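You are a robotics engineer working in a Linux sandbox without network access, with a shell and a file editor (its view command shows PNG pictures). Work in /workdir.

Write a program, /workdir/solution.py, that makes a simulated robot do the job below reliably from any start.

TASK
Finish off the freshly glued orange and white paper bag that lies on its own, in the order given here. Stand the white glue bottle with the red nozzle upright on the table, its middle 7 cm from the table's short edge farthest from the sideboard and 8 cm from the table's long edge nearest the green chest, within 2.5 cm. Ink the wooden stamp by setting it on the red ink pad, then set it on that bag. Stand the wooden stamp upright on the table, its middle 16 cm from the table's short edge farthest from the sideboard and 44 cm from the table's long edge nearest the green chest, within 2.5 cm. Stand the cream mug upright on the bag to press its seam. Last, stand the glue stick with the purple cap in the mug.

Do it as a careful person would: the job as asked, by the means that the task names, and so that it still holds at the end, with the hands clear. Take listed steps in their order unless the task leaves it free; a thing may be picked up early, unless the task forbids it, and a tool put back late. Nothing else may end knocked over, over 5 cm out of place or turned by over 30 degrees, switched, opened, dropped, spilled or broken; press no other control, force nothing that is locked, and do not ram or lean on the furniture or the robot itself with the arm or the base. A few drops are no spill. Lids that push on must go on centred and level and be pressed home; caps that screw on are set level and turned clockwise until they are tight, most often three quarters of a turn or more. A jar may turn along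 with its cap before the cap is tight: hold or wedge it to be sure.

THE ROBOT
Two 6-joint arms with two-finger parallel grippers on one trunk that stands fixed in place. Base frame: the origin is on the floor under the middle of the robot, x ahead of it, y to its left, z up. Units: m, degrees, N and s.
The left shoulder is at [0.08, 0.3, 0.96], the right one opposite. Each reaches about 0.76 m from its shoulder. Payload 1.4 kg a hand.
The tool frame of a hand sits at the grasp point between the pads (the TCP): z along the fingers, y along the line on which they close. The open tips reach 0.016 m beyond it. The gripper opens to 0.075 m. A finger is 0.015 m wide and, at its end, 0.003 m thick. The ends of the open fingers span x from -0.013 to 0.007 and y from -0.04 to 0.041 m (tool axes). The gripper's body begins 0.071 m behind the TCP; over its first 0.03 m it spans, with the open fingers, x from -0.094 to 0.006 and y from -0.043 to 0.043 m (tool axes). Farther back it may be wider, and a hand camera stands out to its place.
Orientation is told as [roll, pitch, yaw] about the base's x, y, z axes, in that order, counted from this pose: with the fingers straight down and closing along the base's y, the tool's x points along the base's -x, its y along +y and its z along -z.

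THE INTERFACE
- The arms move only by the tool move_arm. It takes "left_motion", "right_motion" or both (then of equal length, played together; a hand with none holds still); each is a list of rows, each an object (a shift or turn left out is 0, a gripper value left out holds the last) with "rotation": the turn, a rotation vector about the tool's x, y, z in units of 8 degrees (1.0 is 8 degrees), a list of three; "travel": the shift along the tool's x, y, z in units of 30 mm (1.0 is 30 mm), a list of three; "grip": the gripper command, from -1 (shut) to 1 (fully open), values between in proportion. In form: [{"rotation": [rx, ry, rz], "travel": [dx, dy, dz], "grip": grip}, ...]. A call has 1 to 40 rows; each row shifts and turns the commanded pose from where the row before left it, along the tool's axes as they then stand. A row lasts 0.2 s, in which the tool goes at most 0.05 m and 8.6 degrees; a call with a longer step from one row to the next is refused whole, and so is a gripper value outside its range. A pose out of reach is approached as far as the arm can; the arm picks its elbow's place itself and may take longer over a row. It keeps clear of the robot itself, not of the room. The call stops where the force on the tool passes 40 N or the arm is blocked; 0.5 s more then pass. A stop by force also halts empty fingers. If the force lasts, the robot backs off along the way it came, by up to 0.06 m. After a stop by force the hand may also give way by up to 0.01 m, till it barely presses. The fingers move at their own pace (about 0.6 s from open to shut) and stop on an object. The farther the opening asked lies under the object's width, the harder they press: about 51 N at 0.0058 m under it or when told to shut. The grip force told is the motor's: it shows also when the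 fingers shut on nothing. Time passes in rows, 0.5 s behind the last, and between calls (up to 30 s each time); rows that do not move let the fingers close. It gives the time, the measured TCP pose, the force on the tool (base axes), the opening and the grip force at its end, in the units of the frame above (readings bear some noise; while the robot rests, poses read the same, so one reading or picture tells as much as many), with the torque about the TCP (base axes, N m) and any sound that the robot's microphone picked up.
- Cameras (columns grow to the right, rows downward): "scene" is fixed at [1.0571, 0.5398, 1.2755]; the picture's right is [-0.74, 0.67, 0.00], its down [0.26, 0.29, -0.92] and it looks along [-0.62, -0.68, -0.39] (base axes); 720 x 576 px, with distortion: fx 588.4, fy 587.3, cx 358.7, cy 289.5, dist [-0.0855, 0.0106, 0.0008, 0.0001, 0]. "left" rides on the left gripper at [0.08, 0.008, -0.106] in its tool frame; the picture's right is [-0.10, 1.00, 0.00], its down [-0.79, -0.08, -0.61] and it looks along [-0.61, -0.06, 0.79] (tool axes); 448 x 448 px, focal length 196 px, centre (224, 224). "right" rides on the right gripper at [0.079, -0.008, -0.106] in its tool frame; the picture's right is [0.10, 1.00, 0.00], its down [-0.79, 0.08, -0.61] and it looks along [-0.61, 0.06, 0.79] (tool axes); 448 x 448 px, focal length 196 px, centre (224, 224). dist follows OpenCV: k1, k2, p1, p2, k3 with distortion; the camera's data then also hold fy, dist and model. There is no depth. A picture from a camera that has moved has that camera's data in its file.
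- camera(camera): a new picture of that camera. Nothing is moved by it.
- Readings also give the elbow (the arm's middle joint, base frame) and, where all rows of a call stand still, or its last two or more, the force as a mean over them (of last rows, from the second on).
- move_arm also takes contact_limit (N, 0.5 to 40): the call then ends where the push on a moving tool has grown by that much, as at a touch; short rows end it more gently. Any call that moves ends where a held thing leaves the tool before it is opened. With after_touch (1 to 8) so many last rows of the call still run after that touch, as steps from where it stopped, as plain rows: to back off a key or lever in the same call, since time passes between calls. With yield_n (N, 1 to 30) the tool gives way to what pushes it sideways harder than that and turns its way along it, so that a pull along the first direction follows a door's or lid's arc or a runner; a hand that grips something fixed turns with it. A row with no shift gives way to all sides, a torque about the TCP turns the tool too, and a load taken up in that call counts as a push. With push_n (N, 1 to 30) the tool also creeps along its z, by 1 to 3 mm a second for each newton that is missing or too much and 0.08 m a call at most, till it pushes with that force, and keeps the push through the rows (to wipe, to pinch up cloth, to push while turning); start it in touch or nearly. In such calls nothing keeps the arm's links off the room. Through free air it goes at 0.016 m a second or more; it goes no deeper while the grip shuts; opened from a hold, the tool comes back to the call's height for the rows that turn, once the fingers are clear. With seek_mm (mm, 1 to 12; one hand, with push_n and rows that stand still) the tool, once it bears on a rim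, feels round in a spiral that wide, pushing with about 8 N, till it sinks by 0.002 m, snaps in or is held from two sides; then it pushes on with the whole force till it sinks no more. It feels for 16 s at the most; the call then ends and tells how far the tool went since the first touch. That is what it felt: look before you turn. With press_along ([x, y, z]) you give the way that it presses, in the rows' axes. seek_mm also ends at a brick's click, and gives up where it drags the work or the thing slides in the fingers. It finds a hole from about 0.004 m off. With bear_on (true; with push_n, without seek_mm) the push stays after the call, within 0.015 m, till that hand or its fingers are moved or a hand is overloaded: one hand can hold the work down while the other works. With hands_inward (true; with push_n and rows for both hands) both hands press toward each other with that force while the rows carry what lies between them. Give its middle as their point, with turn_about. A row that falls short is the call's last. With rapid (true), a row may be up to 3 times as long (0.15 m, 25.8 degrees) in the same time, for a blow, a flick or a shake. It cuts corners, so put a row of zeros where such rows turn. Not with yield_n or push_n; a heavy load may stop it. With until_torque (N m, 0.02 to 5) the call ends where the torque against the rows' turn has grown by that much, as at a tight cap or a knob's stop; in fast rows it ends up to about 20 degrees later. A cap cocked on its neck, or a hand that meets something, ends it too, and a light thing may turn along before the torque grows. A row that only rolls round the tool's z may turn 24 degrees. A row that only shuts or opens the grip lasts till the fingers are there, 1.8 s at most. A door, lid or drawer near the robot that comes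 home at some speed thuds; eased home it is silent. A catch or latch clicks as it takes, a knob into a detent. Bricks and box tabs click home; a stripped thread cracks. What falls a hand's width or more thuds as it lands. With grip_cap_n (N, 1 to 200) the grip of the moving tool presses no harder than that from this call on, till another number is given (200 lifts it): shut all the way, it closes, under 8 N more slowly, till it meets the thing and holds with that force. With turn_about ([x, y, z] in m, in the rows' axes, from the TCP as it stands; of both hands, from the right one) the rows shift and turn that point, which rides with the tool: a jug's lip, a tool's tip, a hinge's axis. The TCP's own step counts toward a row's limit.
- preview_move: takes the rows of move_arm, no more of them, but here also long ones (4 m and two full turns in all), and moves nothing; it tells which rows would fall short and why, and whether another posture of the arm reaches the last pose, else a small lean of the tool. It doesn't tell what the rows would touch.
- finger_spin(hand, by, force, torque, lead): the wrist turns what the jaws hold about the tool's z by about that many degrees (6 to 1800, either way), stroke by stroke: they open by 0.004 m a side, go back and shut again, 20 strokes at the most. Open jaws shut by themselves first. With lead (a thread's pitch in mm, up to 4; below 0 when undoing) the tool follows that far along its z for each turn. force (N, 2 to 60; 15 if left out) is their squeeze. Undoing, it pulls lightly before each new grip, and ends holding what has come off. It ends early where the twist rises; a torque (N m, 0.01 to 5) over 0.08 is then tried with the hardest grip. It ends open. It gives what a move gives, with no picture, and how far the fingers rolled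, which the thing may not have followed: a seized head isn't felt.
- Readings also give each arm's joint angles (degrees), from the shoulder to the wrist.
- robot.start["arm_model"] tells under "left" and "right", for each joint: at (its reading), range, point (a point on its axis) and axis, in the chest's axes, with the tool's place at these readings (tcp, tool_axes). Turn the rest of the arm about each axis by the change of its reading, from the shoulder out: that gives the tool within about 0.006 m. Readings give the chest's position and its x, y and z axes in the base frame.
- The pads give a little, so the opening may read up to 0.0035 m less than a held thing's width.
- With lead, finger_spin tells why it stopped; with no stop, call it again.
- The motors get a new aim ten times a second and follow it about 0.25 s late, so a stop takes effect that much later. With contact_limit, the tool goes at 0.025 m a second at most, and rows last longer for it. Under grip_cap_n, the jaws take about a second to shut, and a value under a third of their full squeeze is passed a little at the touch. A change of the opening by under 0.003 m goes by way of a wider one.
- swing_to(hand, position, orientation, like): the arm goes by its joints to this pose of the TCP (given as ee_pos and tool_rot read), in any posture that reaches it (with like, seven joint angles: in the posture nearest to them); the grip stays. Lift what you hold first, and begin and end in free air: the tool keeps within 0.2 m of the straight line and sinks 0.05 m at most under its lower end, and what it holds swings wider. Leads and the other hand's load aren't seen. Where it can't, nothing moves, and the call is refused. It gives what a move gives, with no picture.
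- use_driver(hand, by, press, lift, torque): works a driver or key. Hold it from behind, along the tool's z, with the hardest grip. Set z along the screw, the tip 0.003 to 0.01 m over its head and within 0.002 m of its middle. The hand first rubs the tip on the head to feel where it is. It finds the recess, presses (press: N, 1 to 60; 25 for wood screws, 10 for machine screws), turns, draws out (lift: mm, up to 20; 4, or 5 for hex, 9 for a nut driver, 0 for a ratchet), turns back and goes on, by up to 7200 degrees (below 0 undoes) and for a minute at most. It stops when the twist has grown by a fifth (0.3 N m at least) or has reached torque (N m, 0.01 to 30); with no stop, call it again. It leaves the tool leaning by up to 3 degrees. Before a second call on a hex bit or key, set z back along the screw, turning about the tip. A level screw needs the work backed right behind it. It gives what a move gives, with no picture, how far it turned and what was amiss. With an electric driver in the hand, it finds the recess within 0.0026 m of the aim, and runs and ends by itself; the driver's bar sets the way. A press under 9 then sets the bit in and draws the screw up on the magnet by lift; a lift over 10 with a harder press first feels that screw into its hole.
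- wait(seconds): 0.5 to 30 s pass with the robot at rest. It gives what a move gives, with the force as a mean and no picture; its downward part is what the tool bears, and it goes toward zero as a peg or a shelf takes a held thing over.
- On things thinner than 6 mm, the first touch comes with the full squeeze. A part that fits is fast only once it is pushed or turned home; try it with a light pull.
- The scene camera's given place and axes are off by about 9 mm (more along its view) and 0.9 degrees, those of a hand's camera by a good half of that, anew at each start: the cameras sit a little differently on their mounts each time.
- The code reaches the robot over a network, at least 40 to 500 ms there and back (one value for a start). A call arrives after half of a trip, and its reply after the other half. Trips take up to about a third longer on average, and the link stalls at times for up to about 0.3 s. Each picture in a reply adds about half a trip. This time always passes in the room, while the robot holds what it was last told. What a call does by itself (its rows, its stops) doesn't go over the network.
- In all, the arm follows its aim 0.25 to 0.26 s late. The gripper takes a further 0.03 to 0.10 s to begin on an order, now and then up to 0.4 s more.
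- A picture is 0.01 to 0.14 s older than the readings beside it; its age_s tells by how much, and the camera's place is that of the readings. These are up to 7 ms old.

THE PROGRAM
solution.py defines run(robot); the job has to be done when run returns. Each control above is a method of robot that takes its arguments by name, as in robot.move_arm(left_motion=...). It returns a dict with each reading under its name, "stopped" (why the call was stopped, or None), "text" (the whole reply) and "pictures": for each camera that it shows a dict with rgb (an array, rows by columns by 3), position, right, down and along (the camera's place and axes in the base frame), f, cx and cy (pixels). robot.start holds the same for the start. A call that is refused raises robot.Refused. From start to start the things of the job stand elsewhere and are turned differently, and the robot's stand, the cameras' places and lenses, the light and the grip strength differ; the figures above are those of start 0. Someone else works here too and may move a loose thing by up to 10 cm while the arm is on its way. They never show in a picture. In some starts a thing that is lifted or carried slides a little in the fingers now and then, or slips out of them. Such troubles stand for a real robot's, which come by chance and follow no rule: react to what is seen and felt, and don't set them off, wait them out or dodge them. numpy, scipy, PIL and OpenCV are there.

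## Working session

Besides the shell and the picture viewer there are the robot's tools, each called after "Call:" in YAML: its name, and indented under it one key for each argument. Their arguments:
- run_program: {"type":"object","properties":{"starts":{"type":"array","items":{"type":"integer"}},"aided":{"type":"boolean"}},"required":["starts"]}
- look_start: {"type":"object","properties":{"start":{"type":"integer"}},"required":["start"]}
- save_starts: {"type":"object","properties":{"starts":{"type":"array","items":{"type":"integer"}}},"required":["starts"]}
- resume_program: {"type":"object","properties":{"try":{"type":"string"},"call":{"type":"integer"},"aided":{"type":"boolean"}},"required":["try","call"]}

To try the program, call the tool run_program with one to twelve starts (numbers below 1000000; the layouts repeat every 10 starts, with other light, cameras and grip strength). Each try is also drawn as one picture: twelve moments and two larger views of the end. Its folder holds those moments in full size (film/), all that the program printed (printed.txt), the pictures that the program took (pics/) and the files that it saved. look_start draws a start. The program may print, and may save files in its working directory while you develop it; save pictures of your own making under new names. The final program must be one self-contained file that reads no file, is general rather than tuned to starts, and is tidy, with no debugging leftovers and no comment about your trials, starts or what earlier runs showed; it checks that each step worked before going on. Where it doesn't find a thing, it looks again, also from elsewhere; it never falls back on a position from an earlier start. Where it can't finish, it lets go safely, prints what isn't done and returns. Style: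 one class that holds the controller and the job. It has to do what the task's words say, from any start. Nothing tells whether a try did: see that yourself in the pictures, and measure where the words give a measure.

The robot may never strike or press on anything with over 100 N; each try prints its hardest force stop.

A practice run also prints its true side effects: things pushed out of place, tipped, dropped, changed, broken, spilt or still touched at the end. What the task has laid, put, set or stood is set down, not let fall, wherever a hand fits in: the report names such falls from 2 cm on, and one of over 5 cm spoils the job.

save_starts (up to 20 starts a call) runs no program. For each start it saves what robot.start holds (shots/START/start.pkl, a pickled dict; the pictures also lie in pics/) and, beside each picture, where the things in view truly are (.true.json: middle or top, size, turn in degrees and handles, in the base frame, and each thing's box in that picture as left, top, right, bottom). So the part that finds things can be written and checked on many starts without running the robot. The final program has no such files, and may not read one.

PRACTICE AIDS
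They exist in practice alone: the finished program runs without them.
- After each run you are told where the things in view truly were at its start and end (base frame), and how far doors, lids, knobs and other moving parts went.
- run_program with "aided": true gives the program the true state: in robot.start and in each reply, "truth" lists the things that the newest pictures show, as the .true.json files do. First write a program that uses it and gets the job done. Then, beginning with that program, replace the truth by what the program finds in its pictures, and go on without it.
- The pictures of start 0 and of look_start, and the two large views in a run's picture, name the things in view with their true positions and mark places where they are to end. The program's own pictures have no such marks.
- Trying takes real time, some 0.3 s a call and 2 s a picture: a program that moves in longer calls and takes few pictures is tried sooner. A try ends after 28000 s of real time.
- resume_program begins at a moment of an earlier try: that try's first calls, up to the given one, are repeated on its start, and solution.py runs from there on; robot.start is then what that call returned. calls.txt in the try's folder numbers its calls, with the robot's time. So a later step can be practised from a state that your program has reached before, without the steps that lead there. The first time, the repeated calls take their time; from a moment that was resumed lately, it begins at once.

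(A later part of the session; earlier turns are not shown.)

View /workdir/dev/a.png

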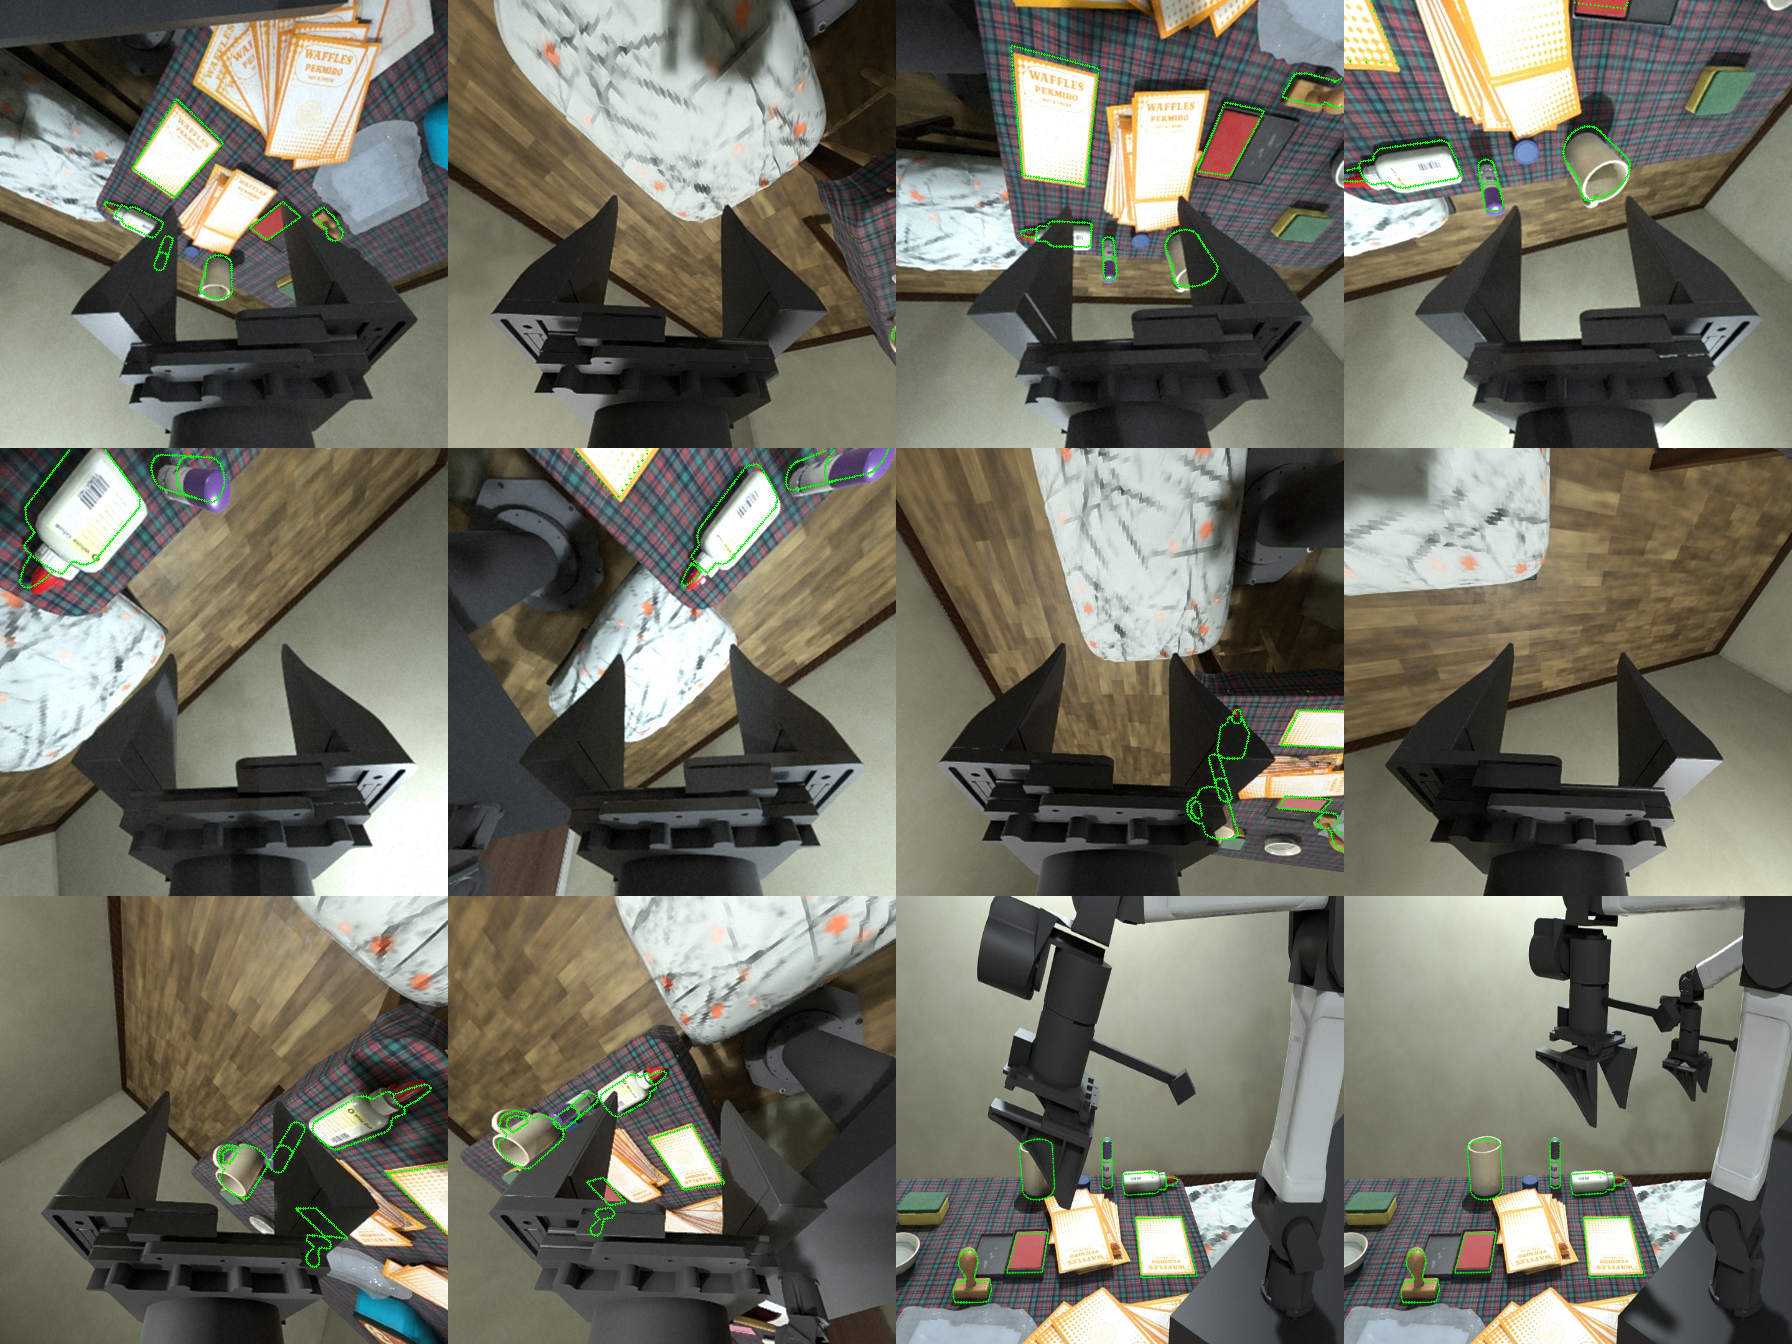

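```bash
cd /workdir; cat dev/p3.py
```

```text
    # ------------------------------------------------------------------ finding things

    def colour(self, view, name):
        """How much each pixel looks like the named material (0 to 1); "shades" is for finding edges."""
        if not view.colours:
            level = np.log(self.balanced(view) + 6)
            red, yellow = level[..., 0] - level[..., 1], level[..., 1] - level[..., 2]
            view.colours["shades"] = np.stack([level.max(-1), 2 * red, 2 * yellow], -1)
        if name not in view.colours:
            light, red, yellow = np.moveaxis(view.colours["shades"] / (1, 2, 2), -1, 0)

            def band(values, low, high, soft=0.06):
                return np.clip(np.minimum(values - low, high - values) / soft + 0.5, 0, 1)

            def white():
                pale = np.maximum(band(yellow, 0.09, 0.7) * band(light, 3.6, 9, 0.3), band(light, 4.95, 9, 0.25))
                return band(red, -0.1, 0.17) * band(yellow, -0.08, 0.7) * pale

            view.colours[name] = {
                "white": white,
                "pale": lambda: band(red, -0.07, 0.19) * band(yellow, -0.14, 0.4) * band(light, 3.6, 9, 0.6),
                "cream": lambda: band(red, -0.02, 0.23) * band(yellow, -0.06, 0.44) * band(light, 3.5, 9, 0.3)
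                * np.maximum(band(yellow, 0.1, 9), 0.6 * band(light, 5.45, 9, 0.1)),
                "wood": lambda: band(red, 0.18, 0.53) * band(yellow, 0.25, 0.76),
                "purple": lambda: band(red, 0.08, 0.65) * band(yellow, -1, -0.2, 0.1),
                "red": lambda: band(red, 0.65, 9, 0.2) * band(yellow, -0.25, 0.4),
                "ink": lambda: band(red, 0.29, 1.5, 0.1) * band(yellow, -0.04, 0.21),
                "paper": lambda: np.maximum(white(), band(red, 0.05, 0.75) * band(yellow, 0.2, 9)),
                "steel": lambda: band(red, -0.08, 0.3) * band(yellow, -0.08, 0.36) * band(light, 0, 4.7, 0.6),
            }[name]().astype(np.float32)
        return view.colours[name]

    def unhidden(self, view, thing, pose):
        """The view's free pixels, less the thing's labels and where other known things stand in front of it."""
        eye = view.pose[:3, 3]
        own_eye = self.apply(np.linalg.inv(pose), eye)[0]
        labels = [label for label in thing.labels if (own_eye - label.corners[0]) @ label.facing > 0]
        hidden = self.silhouette(view, labels, pose)
        distance = np.linalg.norm(own_eye - thing.middle)
        for other in self.things.values() if thing.name in self.things else ():
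            if other is thing or other.pose is None or other.flat or other.missing:
                continue
            nested = "mug" in (thing.name, other.name) and np.linalg.norm((pose - other.pose)[:2, 3]) < 0.035
            nearer = np.linalg.norm(self.apply(other.pose, other.middle)[0] - eye) < distance
            if thing.flat or nested or nearer:
                cover = cv2.dilate(self.silhouette(view, other.parts, other.pose), np.ones((3, 3)))
                if nested and other.name == "mug" and not thing.flat:
                    cover &= 1 - self.silhouette(view, [Record(corners=other.parts[0].rings[4])], other.pose)
                hidden |= cover
        return view.free * (1 - hidden)

    def colour_groups(self, view, thing, pose):
        """The thing's parts by colour, the nearest first; those without a colour count as nearest of all."""
        def distance(parts):
            return np.linalg.norm(self.apply(pose, parts[0].corners.mean(0)) - view.pose[:3, 3]) * bool(parts[0].colour)

        colours = dict.fromkeys(part.colour for part in thing.parts)
        return sorted(([part for part in thing.parts if part.colour == colour] for colour in colours), key=distance)

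    def part_outline(self, view, part, pose):
        """Evenly spaced points on a part's outline: in space, in the picture, and their outward normals."""
        corners = self.apply(pose, part.corners)
        pixels, depth = self.project(view, corners)
        if depth.min() < 0.01:
            return (), (), ()
        hull = cv2.convexHull(pixels.astype(np.float32), returnPoints=False)[:, 0]
        sides = pixels[np.roll(hull, -1)] - pixels[hull]
        lengths = np.linalg.norm(sides, axis=1) + 1e-9
        marks = np.arange(0.5, lengths.sum(), max(2.5, lengths.sum() / 150))
        side = np.searchsorted(np.cumsum(lengths), marks)
        share = ((np.cumsum(lengths)[side] - marks) / lengths[side])[:, None]
        points = share * corners[hull[side]] + (1 - share) * corners[np.roll(hull, -1)[side]]
        return points, self.project(view, points)[0], sides[side, ::-1] * (1, -1) / lengths[side, None]

    def outline(self, view, thing, pose, free):
        """What shows of the outline of each of the thing's colours: points, pixels, normals and the colour."""
        covered, found = np.zeros_like(free, np.float32), []
        for parts in self.colour_groups(view, thing, pose):
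            covered = np.maximum(covered, self.silhouette(view, parts, pose))
            for part in parts if parts[0].colour else ():
                points, pixels, normals = self.part_outline(view, part, pose)
                if len(points):
                    beside = pixels[:, None] + normals[:, None] * np.array([[2.0], [-2.0]])
                    keep = (self.sample(covered, beside)[:, 0] < 0.5) & (self.sample(free, beside).min(1) > 0.9)
                    if keep.any():
                        found.append((points[keep], pixels[keep], normals[keep], part.colour))
        return found

    def edge_profiles(self, view, pixels, normals, colour, reach):
        """At half-pixel steps along each normal: how much the picture looks like the rim of that material."""
        steps = np.arange(-reach - 4, reach + 4.1, 0.5)
        places = pixels[:, None] + normals[:, None] * steps[:, None]
        inside = self.sample(np.ones_like(view.free), places) > 0.99
        along = normals[:, None, ::-1] * (1, -1)
        shades = sum(self.sample(self.colour(view, "shades"), places + k * along) for k in (-1, 0, 1)) / 3
        member = cv2.blur(self.sample(self.colour(view, colour), places), (5, 1))
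        change = np.linalg.norm(shades[:, 9:-7] - shades[:, 7:-9], axis=-1) * inside[:, 11:-5] * inside[:, 5:-11]
        return steps[8:-8], change / (change + 0.15) * (0.1 + member[:, 3:-13]) * (1 - 0.5 * member[:, 13:-3]), change

    def nearest_edges(self, view, part, distance, pivot):
        """For a part's outline points: how they move with the part, the gap to an edge, its weight and tolerance."""
        points, pixels, normals, colour = part
        span = int(np.clip(distance * view.focal[0] / np.median(self.project(view, points)[1]), 2, 24))
        steps, profiles, contrast = self.edge_profiles(view, pixels, normals, colour, span)
        best = np.clip((profiles * np.exp(-0.5 * (steps / span) ** 2)).argmax(1), 2, len(steps) - 3)
        around = best[:, None] + np.arange(-2, 3)
        sharp = np.take_along_axis(contrast, around, 1) ** 3 + 1e-12
        slope = np.stack([((self.project(view, points + 1e-4 * axis)[0] - pixels) * normals).sum(1)
                          for axis in np.eye(3)], 1) / 1e-4
        gaps = (steps[around] * sharp).sum(1) / sharp.sum(1)
        return ((slope[:, None] @ self.point_motion(points, pivot))[:, 0], gaps,
                profiles[np.arange(len(best)), best] ** 2, np.full(len(best), 0.6 + 0.2 * span))

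    def fit(self, thing, pose, views, spread, reach=0.008, frame=None):
        """Moves the thing's outline onto the edges in the views, and tells how well it then agrees with them.

        spread tells how far it may have to shift along and turn about the axes of frame.
        """
        frame = self.pose(pose[:3, 3]) if frame is None else frame
        start, spread, change = pose, np.array(spread), np.zeros(6)
        frees = [self.unhidden(view, thing, pose) for view in views]
        for distance in np.geomspace(reach, 0.0015, 6):
            pivot = self.apply(frame, change[:3])[0]
            edges = [self.nearest_edges(view, part, distance, pivot)
                     for view, free in zip(views, frees) for part in self.outline(view, thing, pose, free)]
            if not edges:
                return start, None
            rows, gaps, weights, tolerance = map(np.concatenate, zip(*edges))
            rows, step = rows @ np.kron(np.eye(2), frame[:3, :3]), np.zeros(6)
            for widening in (3, 2, 1, 1, 1):
                trust = weights / (1 + ((gaps - rows @ step) / (widening * tolerance)) ** 2) ** 2 / tolerance ** 2
                step = np.linalg.solve(rows.T @ (rows * trust[:, None]) + np.diag(spread ** -2.0),
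                                       rows.T @ (trust * gaps) - change / spread ** 2)
            change += step
            pose = frame @ self.pose(change[:3], change[3:]) @ np.linalg.inv(frame) @ start
        return pose, self.agreement(thing, pose, views)

    def colour_areas(self, view, thing, pose, free):
        """For each of the thing's colours of which a fair share shows: the pixels that should have it."""
        for parts in self.colour_groups(view, thing, pose):
            whole = self.silhouette(view, parts, pose)
            area, free = whole * free, (1 - whole) * free
            if parts[0].colour and area.sum() > max(8, 0.3 * whole.sum() * (parts[0] is not thing.parts[0])):
                yield parts[0].colour, area

    def agreement(self, thing, pose, views):
        """How well the thing at this pose agrees with the views (0 to 1); None if too little of it shows."""
        rims, matches = [], {part.colour: [(0.7, 2)] for part in thing.parts if part.colour}
        for view in views:
            free = self.unhidden(view, thing, pose)
            edges = [self.edge_profiles(view, pixels, normals, colour, 1)[1].max(1)
                     for _, pixels, normals, colour in self.outline(view, thing, pose, free)]
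            if sum(map(len, edges)) >= 12:
                edges = np.concatenate(edges)
                rims.append((np.clip(edges / 0.35, 0, 1).mean(), np.sqrt(len(edges))))
                for colour, area in self.colour_areas(view, thing, pose, free):
                    matches[colour].append(((area * self.colour(view, colour)).sum() / area.sum(), np.sqrt(area.sum())))

        def mean(pairs):
            return np.average([value for value, _ in pairs], weights=[weight for _, weight in pairs])

        return mean(rims) * np.prod([mean(pairs) for pairs in matches.values()]) ** (1 / len(matches)) if rims else None

    def shows(self, view, thing, pose):
        """Whether the view would show enough of the thing at this pose to judge by."""
        sight = view.pose[:3, 3] - pose[:3, 3]
        if thing.flat and sight[2] < 0.28 * np.linalg.norm(sight):
            return False
        pixels = self.project(view, self.apply(pose, thing.surface[::5]))[0]
        return self.sample(self.unhidden(view, thing, pose), pixels[None]).mean() > 0.3

    def confirmed(self, thing, pose, views):
        """Whether two views each show the thing at this pose; one alone cannot tell near from far."""
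        return sum(self.shows(view, thing, pose) and (self.agreement(thing, pose, [view]) or 0) > 0.75 * thing.sure
                   for view in views) >= 2

    def colour_votes(self, views, colour, points):
        """For points (n x m x 3): the share of the views in which each has that colour."""
        votes, seen = 0, 0.3
        for view in views:
            pixels = self.project(view, points.astype(np.float32))[0]
            free = self.sample(view.free, pixels)
            votes, seen = votes + free * self.sample(self.colour(view, colour), pixels), seen + free
        return votes / seen

    def colour_score(self, thing, poses, views):
        """How well the thing's colours agree with the views in each pose, and stop at its sides."""
        score = np.prod([self.colour_votes(views, colour, self.apply(poses, points)).mean(1)
                         for colour, points in thing.probes.items()], 0) ** (1 / len(thing.probes))
        return score * (1 - (1 if thing.flat else 0.5) * self.surrounded(thing, poses, views))

    def surrounded(self, thing, poses, views):
        """How much of the thing's own colour lies all round it in each pose."""
        return self.colour_votes(views, thing.parts[0].colour, self.apply(poses, thing.surround)).mean(1)

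    def ground(self, points):
        """The height of the table, or of the pad or the bag, under these points."""
        heights = np.full(points.shape[:-1], TABLE_TOP)
        for thing in self.things.values():
            if thing.flat and thing.pose is not None:
                local = self.apply(np.linalg.inv(thing.pose), points)
                heights[(np.abs(local[..., :2]) < thing.surface.max(0)[:2]).all(-1)] = thing.pose[2, 3]
        return heights

    def within(self, thing, radius):
        """The cloth's grid cells within radius of the thing's last place, or all if it has not been seen yet."""
        if thing.pose is None:
            return self.on_cloth
        return self.on_cloth & (np.linalg.norm((GRID - self.apply(thing.pose, thing.key))[..., :2], axis=-1) < radius)

    def candidates(self, thing, views, radius):
        """The resting poses, within radius of its last place, in which the thing's colours fit the views best."""
        places = GRID[::3, ::3].astype(float)
        if not thing.flat:
            places[..., 2] = self.ground(places)
        allowed = self.within(thing, radius)[::3, ::3]
        girth = np.ptp(thing.parts[-1].corners if len(thing.probes) > 1 else thing.surface, axis=0)[:2].min()
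        beside = max(0.005, girth / 7) * np.array(list(itertools.product(range(-2, 3), range(-2, 3), [0])))

        def best_tries(rest, spots, turns, count):
            turned = self.pose(turn=turns[:, None] * UP) @ rest
            turned = self.shifted(turned, -self.apply(turned, thing.key)[:, 0] * (1, 1, 0))
            tries = (self.pose(spots.reshape(-1, 1, 3)) @ turned).reshape(-1, 4, 4)
            scores, middles = self.colour_score(thing, tries, views), self.apply(tries, thing.middle)[:, 0]
            for _ in range(count):
                best = scores.argmax()
                yield scores[best], tries[best], spots.reshape(-1, 3)[best // len(turns)], turns[best % len(turns)]
                scores[np.linalg.norm(middles - middles[best], axis=1) < max(0.02, girth / 2)] = 0

        found, turns = [], np.radians(np.arange(0, 180 if thing.flat else 360, 12))
        for rest in thing.rests:
            votes = self.colour_votes(views, thing.parts[-1].colour, places + self.apply(rest, thing.key)[0, 2] * UP)
            votes = self.blur(votes, girth / (12 * CELL)) - 0.7 * self.blur(votes, girth / (3 * CELL))
            peaks = allowed & (votes == cv2.dilate(votes, np.ones((5, 5)))) & (votes > 0.02)
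            if peaks.any():
                spots = places[peaks][np.argsort(-votes[peaks])[:14], None] + beside
                for _, _, spot, turn in best_tries(rest, spots, turns, 4):
                    found += best_tries(rest, spot + 0.4 * beside, turn + np.radians([-8, -4, 0, 4, 8]), 1)
        found.sort(key=lambda entry: -entry[0])
        return [pose for score, pose, _, _ in found[:5] if score > 0.6 * found[0][0]]

    def guesses(self, thing):
        """Where a thing that was seen before may well be: under its last place, and the stick also in the mug."""
        if thing.pose is None or thing.flat:
            return [] if thing.pose is None else [thing.pose]
        points = self.apply(thing.pose, thing.surface)
        poses = [self.shifted(thing.pose, (self.ground(points) - points[:, 2]).max() * UP)]
        mug = self.things["mug"].pose
        if thing.name == "glue stick" and np.linalg.norm((mug - thing.pose)[:2, 3]) < 0.15:
            floor = mug @ self.pose(MUG_FLOOR * UP)
            leaning = self.pose((-0.024, 0, 0.006), (0, 0.5, 0))
            poses += [floor, *(floor @ self.pose(turn=np.radians(np.arange(0, 360, 45))[:, None] * UP) @ leaning)]
        return poses

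    def fit_resting(self, thing, pose, views, turn=0.3):
        """Fits a thing that rests on the table or on something flat; one that lies may also lie askew."""
        standing = [0.01, 0.01, 0.0007, 0.003, 0.003, 0.001 if thing.round else turn]
        return self.fit(thing, pose, views, standing if pose[2, 2] > 0.99 else [0.01, 0.01, 0.002, 0.03, 0.03, turn])

    def may_rest(self, thing, pose):
        return -0.004 < self.apply(pose, thing.surface)[:, 2].min() - TABLE_TOP < CLUTTER_HEIGHT

    def pierces_mug(self, thing, pose):
        """Whether the thing at this pose would pass through the mug's wall."""
        mug = self.things["mug"]
        if thing is mug or thing.flat or mug.missing:
            return False
        core = self.apply(np.linalg.inv(mug.pose) @ pose, np.linspace(0.015 * UP, thing.key, 20))
        return self.distance(mug.tree, core).min() < 0.005

    def find_handle(self, mug, pose, views):
        """The mug turned so that its handle lies on the most edges."""
        handle = Record(parts=[Record(colour=None, corners=mug.parts[0].corners)] + mug.parts[1:])
        frees = [self.unhidden(view, mug, pose) for view in views]

        def evidence(turned):
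            return sum((np.clip(self.edge_profiles(view, pixels, normals, colour, 2)[1].max(1), 0, 0.5) - 0.22).sum()
                       for view, free in zip(views, frees)
                       for _, pixels, normals, colour in self.outline(view, handle, turned, free))

        return max(pose @ self.pose(turn=np.radians(np.arange(0, 360, 9))[:, None] * UP), key=evidence)

    def settle(self, thing, starts, views):
        """The poses in which the thing could rest that fits from these starts lead to, with their agreement."""
        fits = [self.fit_resting(thing, pose, views) for pose in starts]
        if thing.flat:
            fits = [fit for fit in fits if self.surrounded(thing, fit[0][None], views) < 0.4]
        elif thing.pose is not None and len(views) > 1:  # it may have come to rest on top of other things
            loose = [self.fit(thing, pose, views, [0.01] * 3 + [0.15] * 3, 0.012) for pose in starts]
            fits += [(pose, 0.9 * quality) for pose, quality in loose if quality and self.may_rest(thing, pose)]
        return [fit for fit in fits if fit[1] and not self.pierces_mug(thing, fit[0])]

    def search(self, thing, views, radius):
        """The confirmed pose that agrees best with the views, and how well; else the best hint, and 0."""
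        fits = self.settle(thing, self.candidates(thing, views, radius) + self.guesses(thing), views)
        for view in views:  # what is hidden in most views may be plain in one
            if all(quality < thing.sure + 0.05 for _, quality in fits):
                fits += self.settle(thing, self.candidates(thing, [view], radius)[:3], views)
        fits.sort(key=lambda fit: -fit[1])
        for pose, quality in fits:
            if self.confirmed(thing, pose, views):
                if thing.name == "mug":
                    pose = self.fit(thing, self.find_handle(thing, pose, views), views,
                                    [0.003, 0.003, 0.001, 0.01, 0.01, 0.2], 0.004)[0]
                return pose, quality
        return fits[0][0] if fits else None, 0

    # ------------------------------------------------------------------ the table

    def map_cloth(self, views):
        """Notes where bare cloth was seen, and the region that it spans."""
        self.cloth = np.max([self.plan_view(view).cloth for view in views], 0) > 0
        solid = cv2.morphologyEx(np.uint8(self.cloth), cv2.MORPH_OPEN, np.ones((9, 9)))
        if not solid.any():
            raise RuntimeError("I do not see the table")
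        bounds = cv2.fillConvexPoly(solid, cv2.convexHull(cv2.findNonZero(solid)), 1)
        self.on_cloth = cv2.dilate(bounds, np.ones((21, 21))) > 0

    def find_table(self, views, work):
        """The table's corner by the work: x along the short edge, y along the long edge by the chest.

        The cloth hangs down, so an edge is only taken from cameras that look at it from above the table.
        None if the views do not show both edges.
        """
        plans = [self.plan_view(view) for view in views]
        cells = [(GRID[plan.whole][::3, :2], GRID[plan.seen & ~plan.whole][::3, :2]) for plan in plans]

        def edge(direction):
            inward = np.array([np.cos(direction), np.sin(direction)])
            bins = work[:2] @ inward + np.arange(-0.5, 0, 0.001)
            cloth, bare = np.zeros((2, len(bins) - 1))
            for view, (inside, outside) in zip(views, cells):
                visible = bins[1:] < view.pose[:2, 3] @ inward - 0.005
                for total, points in ((cloth, inside), (bare, outside)):
                    close = np.linalg.norm(points - work[:2], axis=1) < 0.5
                    total += visible * np.histogram(points[close] @ inward, bins)[0]
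            window = np.ones(8)
            within = np.convolve(cloth, window)[7:]
            beyond = np.convolve(cloth, window)[:-7]
            score = np.minimum(within - 2 * beyond, np.convolve(bare, window)[:-7]) - 0.3 * (np.cumsum(cloth) - beyond)
            return score.max(), bins[score.argmax()], inward

        def corner(direction):
            return np.sqrt(max(edge(direction)[0], 0) * max(edge(direction + np.pi / 2)[0], 0))

        direction = max(np.radians(np.arange(-135, 135, 3)), key=corner)
        for step in (0.5, 0.1):
            direction = max(direction + np.radians(np.arange(-5, 6) * step), key=corner)
        edges = edge(direction), edge(direction + np.pi / 2)
        if min(score for score, _, _ in edges) < 40:
            return None
        place = sum((offset - EDGE_ROUNDING) * inward for _, offset, inward in edges)
        return self.pose(np.r_[place, TABLE_TOP], direction * UP)

    def map_clutter(self):
        """Takes whatever covers the cloth, apart from the job's things, to be a low obstacle."""
        covered = self.on_cloth & (self.apply(np.linalg.inv(self.table), GRID)[..., :2] > 0.02).all(-1) & ~self.cloth
        for thing in self.things.values():
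            cells = (self.apply(thing.pose, thing.surface) - GRID[0, 0])[:, 1::-1] / CELL
            footprint = cv2.fillConvexPoly(np.zeros(covered.shape, np.uint8), cv2.convexHull(np.int32(cells)), 1)
            beneath = cv2.dilate(footprint, np.ones((11, 11))) > 0
            covered &= ~beneath
            if not thing.flat:
                self.cloth |= footprint > 0
        covered = cv2.morphologyEx(np.uint8(covered), cv2.MORPH_OPEN, np.ones((9, 9)))
        inner = cv2.erode(covered, np.ones((7, 7)))[::3, ::3] > 0
        self.clutter = np.concatenate([GRID[::3, ::3][inner] + height * UP for height in (0.008, CLUTTER_HEIGHT)])
```

```bash
cd /workdir; sed -n 1,135p dev/p1.py; cat dev/w13.py; cat dev/rep.py | head -90
```

```text
    # ------------------------------------------------------------------ the things' shapes

    @staticmethod
    def lathe(colour, profile, half=(1, 1), squareness=2, sides=24):
        """A convex part: rings at the profile's (height, radius), stretched by half."""
        angle = (np.arange(sides) + 0.5) * 2 * np.pi / sides
        ring = np.c_[np.cos(angle), np.sin(angle)]
        ring = np.sign(ring) * np.abs(ring) ** (2 / squareness) * half
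        rings = np.array([np.c_[ring * radius, np.full(sides, z)] for z, radius in profile])
        return Record(colour=colour, rings=rings, corners=rings.reshape(-1, 3))

    @staticmethod
    def hold(height, width, opening, force, leans, radius=0, first=0, step=15, backs=(0,), cost=0, play=0.006):
        """A place to pinch a thing.

        first and step give the fingers' azimuths and backs how far they stop short. Shut jaws that stand wider
        than width and play have caught something else.
        """
        return Record(height=height, width=width, opening=opening, force=force, leans=leans, radius=radius,
                      first=np.radians(first), step=np.radians(step), backs=backs, cost=cost, play=play)

    def build_thing(self, name, parts, sure, key, rests, holds=(), labels=()):
        """sure is the agreement with pictures that counts as found, key the point that is searched for
        first, and rests are the (turns about z, x and y, height) in which the thing can rest."""
        surface, probes = [], {}
        for part in parts:
            for low, high in zip(part.rings, part.rings[1:]):
                steps = int(np.linalg.norm(high - low, axis=1).max() / 0.003) + 2
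                surface.append(np.linspace(low, high, steps).reshape(-1, 3))
            outer = part.rings[np.ptp(part.rings, axis=1).any(1)]
            rings = np.linspace(outer[0], outer[-1], 3)[:, ::outer.shape[1] // 6].reshape(-1, 3)
            inner = 0.7 * rings + 0.3 * rings.mean(0)
            probes.setdefault(part.colour, []).extend(inner if np.ptp(inner) > 0.09 or part is parts[0] else inner[::3])
        surface = np.concatenate(surface)
        surface = surface[np.unique(np.rint(surface / 0.003), axis=0, return_index=True)[1]]
        foot = np.ptp(parts[0].corners, axis=0) / 2 + (0.013, 0.013, 0)
        surround = [foot * (x, y, 1) for x, y in itertools.product(np.linspace(-1, 1, 5), repeat=2)
                    if 1 in (abs(x), abs(y))]
        rests = [self.pose((0, 0, height), axes=Rotation.from_euler("zxy", turns, degrees=True).as_matrix())
                 for turns, height in rests]
        return Record(name=name, parts=parts, surface=surface, tree=cKDTree(surface), surround=np.array(surround),
                      probes={colour: np.array(points) for colour, points in probes.items()}, key=np.array(key),
                      middle=(surface.min(0) + surface.max(0)) / 2, rests=rests, flat=not holds, holds=holds,
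                      round=np.ptp(np.ptp(surface[:, :2], axis=0)) < 0.005, labels=labels, sure=sure,
                      pose=None, held=False, missing=True, placed=False)

    def build_things(self):
        """Each thing's origin is in the middle of its foot, with z along its upright axis."""
        lathe, upright = self.lathe, ((0, 0, 0), 0)
        bottle = [
            lathe("white", [(0, 0), (0, 0.86), (0.005, 1), (0.076, 1), (0.083, 0.86), (0.088, 0.55)],
                  (0.0265, 0.015), 3.2, 36),
            lathe("white", [(0.088, 0.015), (0.103, 0.015), (0.103, 0)]),
            lathe("red", [(0.108, 0.0085), (0.12, 0.0075), (0.133, 0.004), (0.135, 0.002)], sides=12)]
        stamp = [
            lathe("wood", [(0.004, 0), (0.004, 1), (0.018, 1), (0.018, 0)], (0.03, 0.0148), 12, 36),
            lathe("wood", [(0.018, 0.0085), (0.036, 0.007)], sides=12),
            lathe("wood", [(0.036, 0.007), (0.05, 0.0127), (0.058, 0.0155), (0.065, 0.016),
                           (0.072, 0.0125), (0.078, 0.002)])]
        stamp_labels = [Record(corners=np.array(list(itertools.product((-0.026, 0.026), [side], (0.003, 0.0165)))),
                               facing=np.array([0, side, 0])) for side in (-0.015, 0.015)]
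        mug = [lathe("cream", [(0, 0), (0, 0.036), (0.005, 0.039), (0.095, 0.039), (0.095, 0.0345),
                               (MUG_FLOOR, 0.0345), (MUG_FLOOR, 0)], sides=64)]
        bow = np.array([(0.039, 0, 0.075), (0.059, 0, 0.075), (0.072, 0, 0.059), (0.069, 0, 0.038),
                        (0.055, 0, 0.024), (0.039, 0, 0.021)])
        for start, end in zip(bow, bow[1:]):
            tube = lathe("cream", [(0, 0.0052), (np.linalg.norm(end - start), 0.0052)], sides=12)
            place = self.pose(start, (0, np.arctan2(*(end - start)[::2]), 0))
            mug.append(Record(colour="cream", rings=self.apply(place, tube.rings),
                              corners=self.apply(place, tube.corners)))
        stick = [lathe("pale", [(0, 0), (0, 0.0122), (0.059, 0.0122)]),
                 lathe("purple", [(0.059, 0.012), (0.094, 0.012), (0.097, 0.009), (0.097, 0)])]
        pad = [lathe("ink", [(0, 1), (0, 1), (0, 0)], (0.0517, 0.033), 60)]
        bag = [lathe("paper", [(0, 1), (0, 1), (0, 0)], (0.0825, 0.0525), 200)]
        leans = np.arange(-64, 65, 8)
        bottle_holds = [self.hold(height, width, FULL_OPENING, 25, np.arange(-110, 111, 5), first=first, step=180,
                                  backs=(0.002, 0.006, 0.009), cost=8 * abs(height - 0.05))
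                        for height in (0.048, 0.062) for first, width in ((90, 0.053), (0, 0.03))]
        things = [
            self.build_thing("glue stick", stick, 0.5, (0, 0, 0.078), [upright, ((0, 90, 0), 0.012)],
                             [self.hold(0.084, 0.024, 0.06, 25, leans, backs=(0.002, 0.007), play=0.002),
                              self.hold(0.084, 0.024, 0.038, 25, leans, backs=(0.007,), cost=1, play=0.002)]),
            self.build_thing("glue bottle", bottle, 0.55, (0, 0, 0.118),
                             [upright, ((0, 90, 0), 0.015), ((0, 0, 90), 0.0265)], bottle_holds),
            self.build_thing("stamp", stamp, 0.55, (0, 0, 0.06), [upright, ((0, 88, 0), 0.0148), ((0, 0, 104), 0.032)],
                             [self.hold(0.063, 0.032, 0.068, 40, leans, backs=(-0.002, 0.005))], stamp_labels),
            self.build_thing("mug", mug, 0.62, (0, 0, 0.06), [upright, ((-28, 90, 0), 0.039), ((208, 90, 0), 0.039)],
                             [self.hold(0.082, 0.006, 0.036, 200, leans, radius=0.0367),
                              self.hold(0.087, 0.006, 0.036, 200, (-72, -64, 64, 72), radius=0.0367, cost=3)]),
            self.build_thing("ink pad", pad, 0.75, (0, 0, 0), [((0, 0, 0), 0.014)]),
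            self.build_thing("bag", bag, 0.86, (0, 0, 0), [((0, 0, 0), 0.002)])]
        return {thing.name: thing for thing in things}

    # ------------------------------------------------------------------ the arms' model

    def build_arm(self, hand):
        model = self.reading["arm_model"][hand]
        points, axes = np.array(model["point"])[JOINTS], np.array(model["axis"])[JOINTS]
        angles, sense = np.radians(model["at"])[JOINTS], np.sign(axes[0, 2])
        outward = np.array([np.cos(sense * angles[0]), np.sin(sense * angles[0]), 0])
        forearm = points[3] - points[2]
        wrist = points[4] + axes[4] * ((points[5] - points[4]) @ axes[4])
        tool = self.read_pose(hand)
        first = len(SCENE_SPREAD) + len(ARM_SPREAD) * HANDS.index(hand)
        mount = np.linalg.inv(tool) @ self.camera_pose(self.reading["pictures"][hand])
        return Record(
            hand=hand, sense=sense, limits=np.radians(model["range"])[JOINTS],
            base=np.r_[points[0, :2], points[1, 2]] + self.reading["chest position"],
            shoulder=(points[1] - points[0]) @ outward, upper=np.linalg.norm(points[2] - points[1]),
            fore=np.linalg.norm(forearm), wrist=np.linalg.norm(wrist - points[3]),
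            kink=np.arctan2(forearm @ outward, forearm[2]) - angles[1] - angles[2],
            tcp=np.array(model["tool_axes"]) @ (model["tcp"] - wrist),
            errors=np.arange(first, first + len(ARM_SPREAD)), given_mount=mount, mount=mount,
            command=tool, residual=(np.zeros(3), np.zeros(6)), load=None, hold=None, grasp=None)

    def read_pose(self, hand):
        turn = Rotation.from_euler("xyz", self.reading[hand + "_tool_rot"], degrees=True)
        return self.pose(self.reading[hand + "_ee_pos"], axes=turn.as_matrix() * [-1, 1, -1])

    def opening(self, arm):
        return self.reading[arm.hand + "_grip_width"]

    def chain(self, arm, angles):
        """For joint angles (... x 6): a point on and the direction of each axis, and the tool's pose."""
        swing, roll, spin = (arm.sense * angles[..., i, None] for i in (0, 4, 5))
        outward = np.concatenate([np.cos(swing), np.sin(swing), 0 * swing], -1)
        across = np.cross(UP, outward)
        slopes = np.cumsum(angles[..., 1:4], -1)

        def along(slope):
            return np.sin(slope)[..., None] * outward + np.cos(slope)[..., None] * UP

        shoulder = arm.base + arm.shoulder * outward
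        elbow = shoulder + arm.upper * along(slopes[..., 0])
        bend = elbow + arm.fore * along(slopes[..., 1] + arm.kink)
# survey finding on golden states: accepted quality and the best false rival
from off import *
for run in GOLD[int(sys.argv[1])::int(sys.argv[2])]:
    B,V,G=gold_state(run); views=V+B.scenes[-1:]; B.map_cloth(views); st=int(run.split('start')[1]); log=pickle.load(open(f'/workdir/dev/gold/{run}.log','rb'))
    T=layout_truth(st); out=[]; t0=time.time()
    for e in log:
        if isinstance(e.get('truth'),list): T.update({t['name']:t for t in e['truth'] if t['name']!='ink pad' or 'top' in t})
    se=B.settle
    for th in B.things.values():
        allf=[]
        def s(*a): r=se(*a); allf.extend(r); return r
        B.settle=s; p,q=B.search(th,views,1); tp=true_pose(T,th.name); mid=lambda P:B.apply(P,th.middle)[0]
        riv=max([x for P,x in allf if np.linalg.norm(mid(P)-mid(tp))>.05],default=0)
        d=np.linalg.norm((mid(p)-mid(tp))[:2])*1000 if p is not None else 999
        out.append(f"{q:.2f}/{riv:.2f}/{d:3.0f}{'!' if q<=th.sure or d>25 else ' '}")
        if q>th.sure: th.pose,th.missing=p,False
    tb=B.find_table(views,B.things['bag'].pose[:3,3]) if B.things['bag'].pose is not None else None
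    print(run.ljust(14),*out,None if tb is None else (tb[:2,3]*1000,round(np.degrees(np.arctan2(tb[1,0],tb[0,0])),1)),round(time.time()-t0),flush=True)
from off import *
import os,glob
def mm(v): return str((np.asarray(v)*1000).round().astype(int)).replace('  ',' ')
CORNER={0:(.29,-.31,0),1:(.459,-.049,45),2:(.24,-.26,0),3:(.24,-.36,0),4:(.29,-.36,0),5:(.24,-.26,0),6:(.24,-.31,0),7:(.24,-.31,0),9:(.24,-.31,0),8:(.19,-.31,0)}
MID={'glue bottle':(0,0,.0495),'stamp':(0,0,.039),'mug':(.019,0,.0475),'glue stick':(0,0,.0485),'bag':(0,0,0),'ink pad':(0,0,0)}
def last_truth(log,n):
    T={}
    for e in log[:n]:
        if e['call'] in('camera','start') and isinstance(e.get('truth'),list): T.update({t['name']:t for t in e['truth'] if t['name']!='ink pad' or 'top' in t})
    return T
def err(log,n,th):
    t=last_truth(log,n['n']).get(NAMES[th]); P=n['poses'][th]
    if not t or P is None: return ''
    return f" | err{mm(BagFinisher.apply(P,np.array(MID[th]))[0]-(t.get('centre') or t['top']))} tilt {np.degrees(np.arccos(min(P[2,2],1))):.0f}/{t.get('tilt')} foot{t.get('foot_top_z',[0])[0]}"
def off_goal(log,n,run,text):
    T=last_truth(log,n); C=CORNER[int(run.split('start')[1].split('_')[0])%10]; TT=BagFinisher.pose((C[0],C[1],.75),UP*np.radians(C[2]))
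    def c(nm):
        t=T[NAMES[nm]]; p=np.array((t.get('centre') or t['top'])[:2])
        return p-.019*np.array([np.cos(np.radians(t['yaw'])),np.sin(np.radians(t['yaw']))]) if nm=='mug' else p
    try:
        th,g={'stand the glue b':('glue bottle',BOTTLE_PLACE),'ink the stamp':('stamp','ink pad'),'stamp the bag':('stamp','bag'),'stand the stamp ':('stamp',STAMP_PLACE),'stand the mug on':('mug','bag'),'stand the glue s':('glue stick','mug')}[text[:16]]
        g=c(g) if isinstance(g,str) else BagFinisher.apply(TT,np.array([*g,0]))[0,:2]
        return f"{mm(c(th)-g)}t{T[NAMES[th]]['tilt']}"
    except KeyError: return '?'
def report(run,verbose=1,lo=0,hi=10**6):
    log=getlog(run); notes=log[0].get('notes',[]); ev=[]
    for i,e in enumerate(log):
        if e['call']=='move_arm':
            h='left' if 'left_motion' in e['args'] else 'right'; rows=e['args'][h+'_motion']
            if e['stopped']: ev.append((i+1,0,f"STOP {h} {e['stopped'][:75]} F{e[h+'_force']}"))
            elif 'grip' in rows[0] and verbose>1: ev.append((i+1,0,f"grip {h[0]} w{e[h+'_grip_width']*1000:.1f} f{e[h+'_finger_force']} F{e[h+'_force']}"))
            if e['text'].strip() and not e['stopped']: ev.append((i+1,0,'TEXT '+e['text'][:150]))
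    T={}
    for i,e in enumerate(log):
        if e['call']=='camera' and isinstance(e.get('truth'),list):
            held={n['thing'] for n in notes if n['name'] in('check_load','set_down','carry') and n['n0']-12<=i<=n['n']+12}
            for t in e['truth']:
                p=np.array(t.get('centre') or t.get('top') or [0,0,0]); k=t['name']
                if sum(x['name']==k for x in e['truth'])>1 or 'centre' not in t and k!='ink pad' or k in('glue cap','glue nozzle','drink sachet','printed sheet','plain sheet','pressed-flat bag blank','pressed-flat waffle bag'): continue
                if k in T and np.linalg.norm(p-T[k])>.008 and k not in [NAMES[x] for x in held if x]: ev.append((i+1,0,f'TRUE MOVE {k} {mm(p-T[k])} tilt {t.get("tilt")}'))
                T[k]=p
    fits=[]; before=None
    for n in notes:
        nm,r=n['name'],n['r']; s=None; Q=lambda k=9:str([round(float(q or 0),2) for t,q in fits][:k]).replace(' ','').replace('0.','.')
        if nm=='fit': fits.append((n['thing'],r[1])); continue
        if nm=='fault': s='FAULT '+r
        elif nm=='plan_next':
            if not r: s='PLAN NONE'
            else:
                z=(n['poses'][r['thing']]@r['grasp'])[:3,2]; z2=(r['place']@r['grasp'])[:3,2]
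                if verbose or r['aside']: s=f"PLAN {r['thing']} {r['hand']} c{r['cost']:.1f} lean{np.degrees(np.arccos(-z[2])):.0f}>{np.degrees(np.arccos(-z2[2])):.0f}{' ASIDE' if r['aside'] else ''} t{n['time']:.0f}"
        elif nm in('pick_up','set_down','travel','line_up','still_fits') and not r: s=f'{nm} FALSE'
        elif nm=='put_aside': s='put_aside'
        elif nm=='carry' and r is None: s='carry NONE'
        elif nm=='find' and (n['n']>22): s=f"find {n['thing']} looks{n['n']-n['n0']}"+err(log,n,n['thing'])
        elif nm=='search' and n['n']>22 and (verbose>1 or n['poses'][n['thing']] is None or r[0] is not None and r[1]>.55 and np.linalg.norm((r[0]-n['poses'][n['thing']])[:3,3])>.012): s=f"  search {n['thing']} {r[1]:.2f} was {Q(1)} d{mm((r[0]-n['poses'][n['thing']])[:3,3]) if r[0] is not None and n['poses'][n['thing']] is not None else ''}"
        elif nm=='track' and n['thing'] in n.get('missing',()) and r: s=f"MISSING {n['thing']} {Q(1)}"
        elif nm=='track' and verbose>2: s=f"  track {n['thing']} {Q(1)}"+err(log,n,n['thing'])
        elif nm=='check_load' and verbose:
            h=[h for h in HANDS if n['grasps'][h] is not None]
            if not h: s='load LOST'
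            else:
                h=h[0]; G=n['grasps'][h]
                s=f"load q{max(q or 0 for t,q in fits):.2f} G{mm(G[:3,3])} lean{np.degrees(np.arccos(-G[2,2])):.0f} roll{np.degrees(np.arcsin(G[2,1])):.0f} w{[e for e in log[:n['n']] if e['call']=='move_arm'][-1][h+'_grip_width']*1000:.1f}"+err(log,n,n['thing'])
        elif nm=='move_to' and (verbose>1 or not r[0]): s=f"move {r[0]} x{n['n']-n['n0']} {mm(r[1][:3])} {np.degrees(r[1][3:])}"
        elif nm=='take_view' and verbose>1 and r['cam']!='scene' and n['n']>25 and not r['matched']: s='unmatched'
        elif nm=='attempt': s=f"== {r[0][-24:]} {r[1]} off{off_goal(log,n['n'],run,r[0])}"+(err(log,n,n['thing']) if verbose else '')
        elif nm=='revise':
            if before and any(a and not b for a,b in zip(before,r)): s=f'REVISED {r}'
            before=r
        if nm in('track','check_load','find','review','take_view'): fits=[]
        if s: ev.append((n['n'],1,s))
    short=[]
    for i,_,s in sorted(ev,key=lambda e:e[:2]):
        if lo<=i<=hi:
            if not verbose and s.startswith('==') and ' True ' in s: short.append(s.split('off')[-1]); continue
            if short: print('  ok',*short); short=[]
            print(i-1,s)
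    if short: print('  ok',*short)
    print('  ',open(f'/workdir/runs/{run}/printed.txt').read()[-900:].strip() if os.path.exists(f'/workdir/runs/{run}/printed.txt') else 'running')
def pics(run,idx,out='/workdir/dev/a.png',cols=4,k=1):
    log=getlog(run); notes=log[0]['notes']; B=BagFinisher(Record(start=log[0])); ims=[]
    for i in idx:
        n=[n for n in notes if n['name']=='take_view' and n['n']==i+1][0]; cam=n['r']['cam']
        later=[m for m in notes if m['n']>=i+1 and m['name'] in('check_load','track','review','find')]; m=[x for x in later if x['n']==later[0]['n']][-1] if later else n
        v=B.make_view(cam,log[i]['pictures'][cam]); v.pose=n['r']['pose']; v.rgb=np.uint8(255*(v.rgb/255.)**.75)
        im=draw(B,v,[(B.things[t],p) for t,p in m['poses'].items()],k if cam!='scene' else k*1.3)
        if cam=='scene':
            h=max(HANDS,key=lambda h:-m['tools'][h][2,3]); c=B.project(v,m['tools'][h][:3,3][None])[0][0]*k*1.3; S=int(448*k)
            x,y=int(np.clip(c[0]-S/2,0,im.shape[1]-S)),int(np.clip(c[1]-S/2,0,im.shape[0]-S)); im=im[y:y+S,x:x+S].copy()
```

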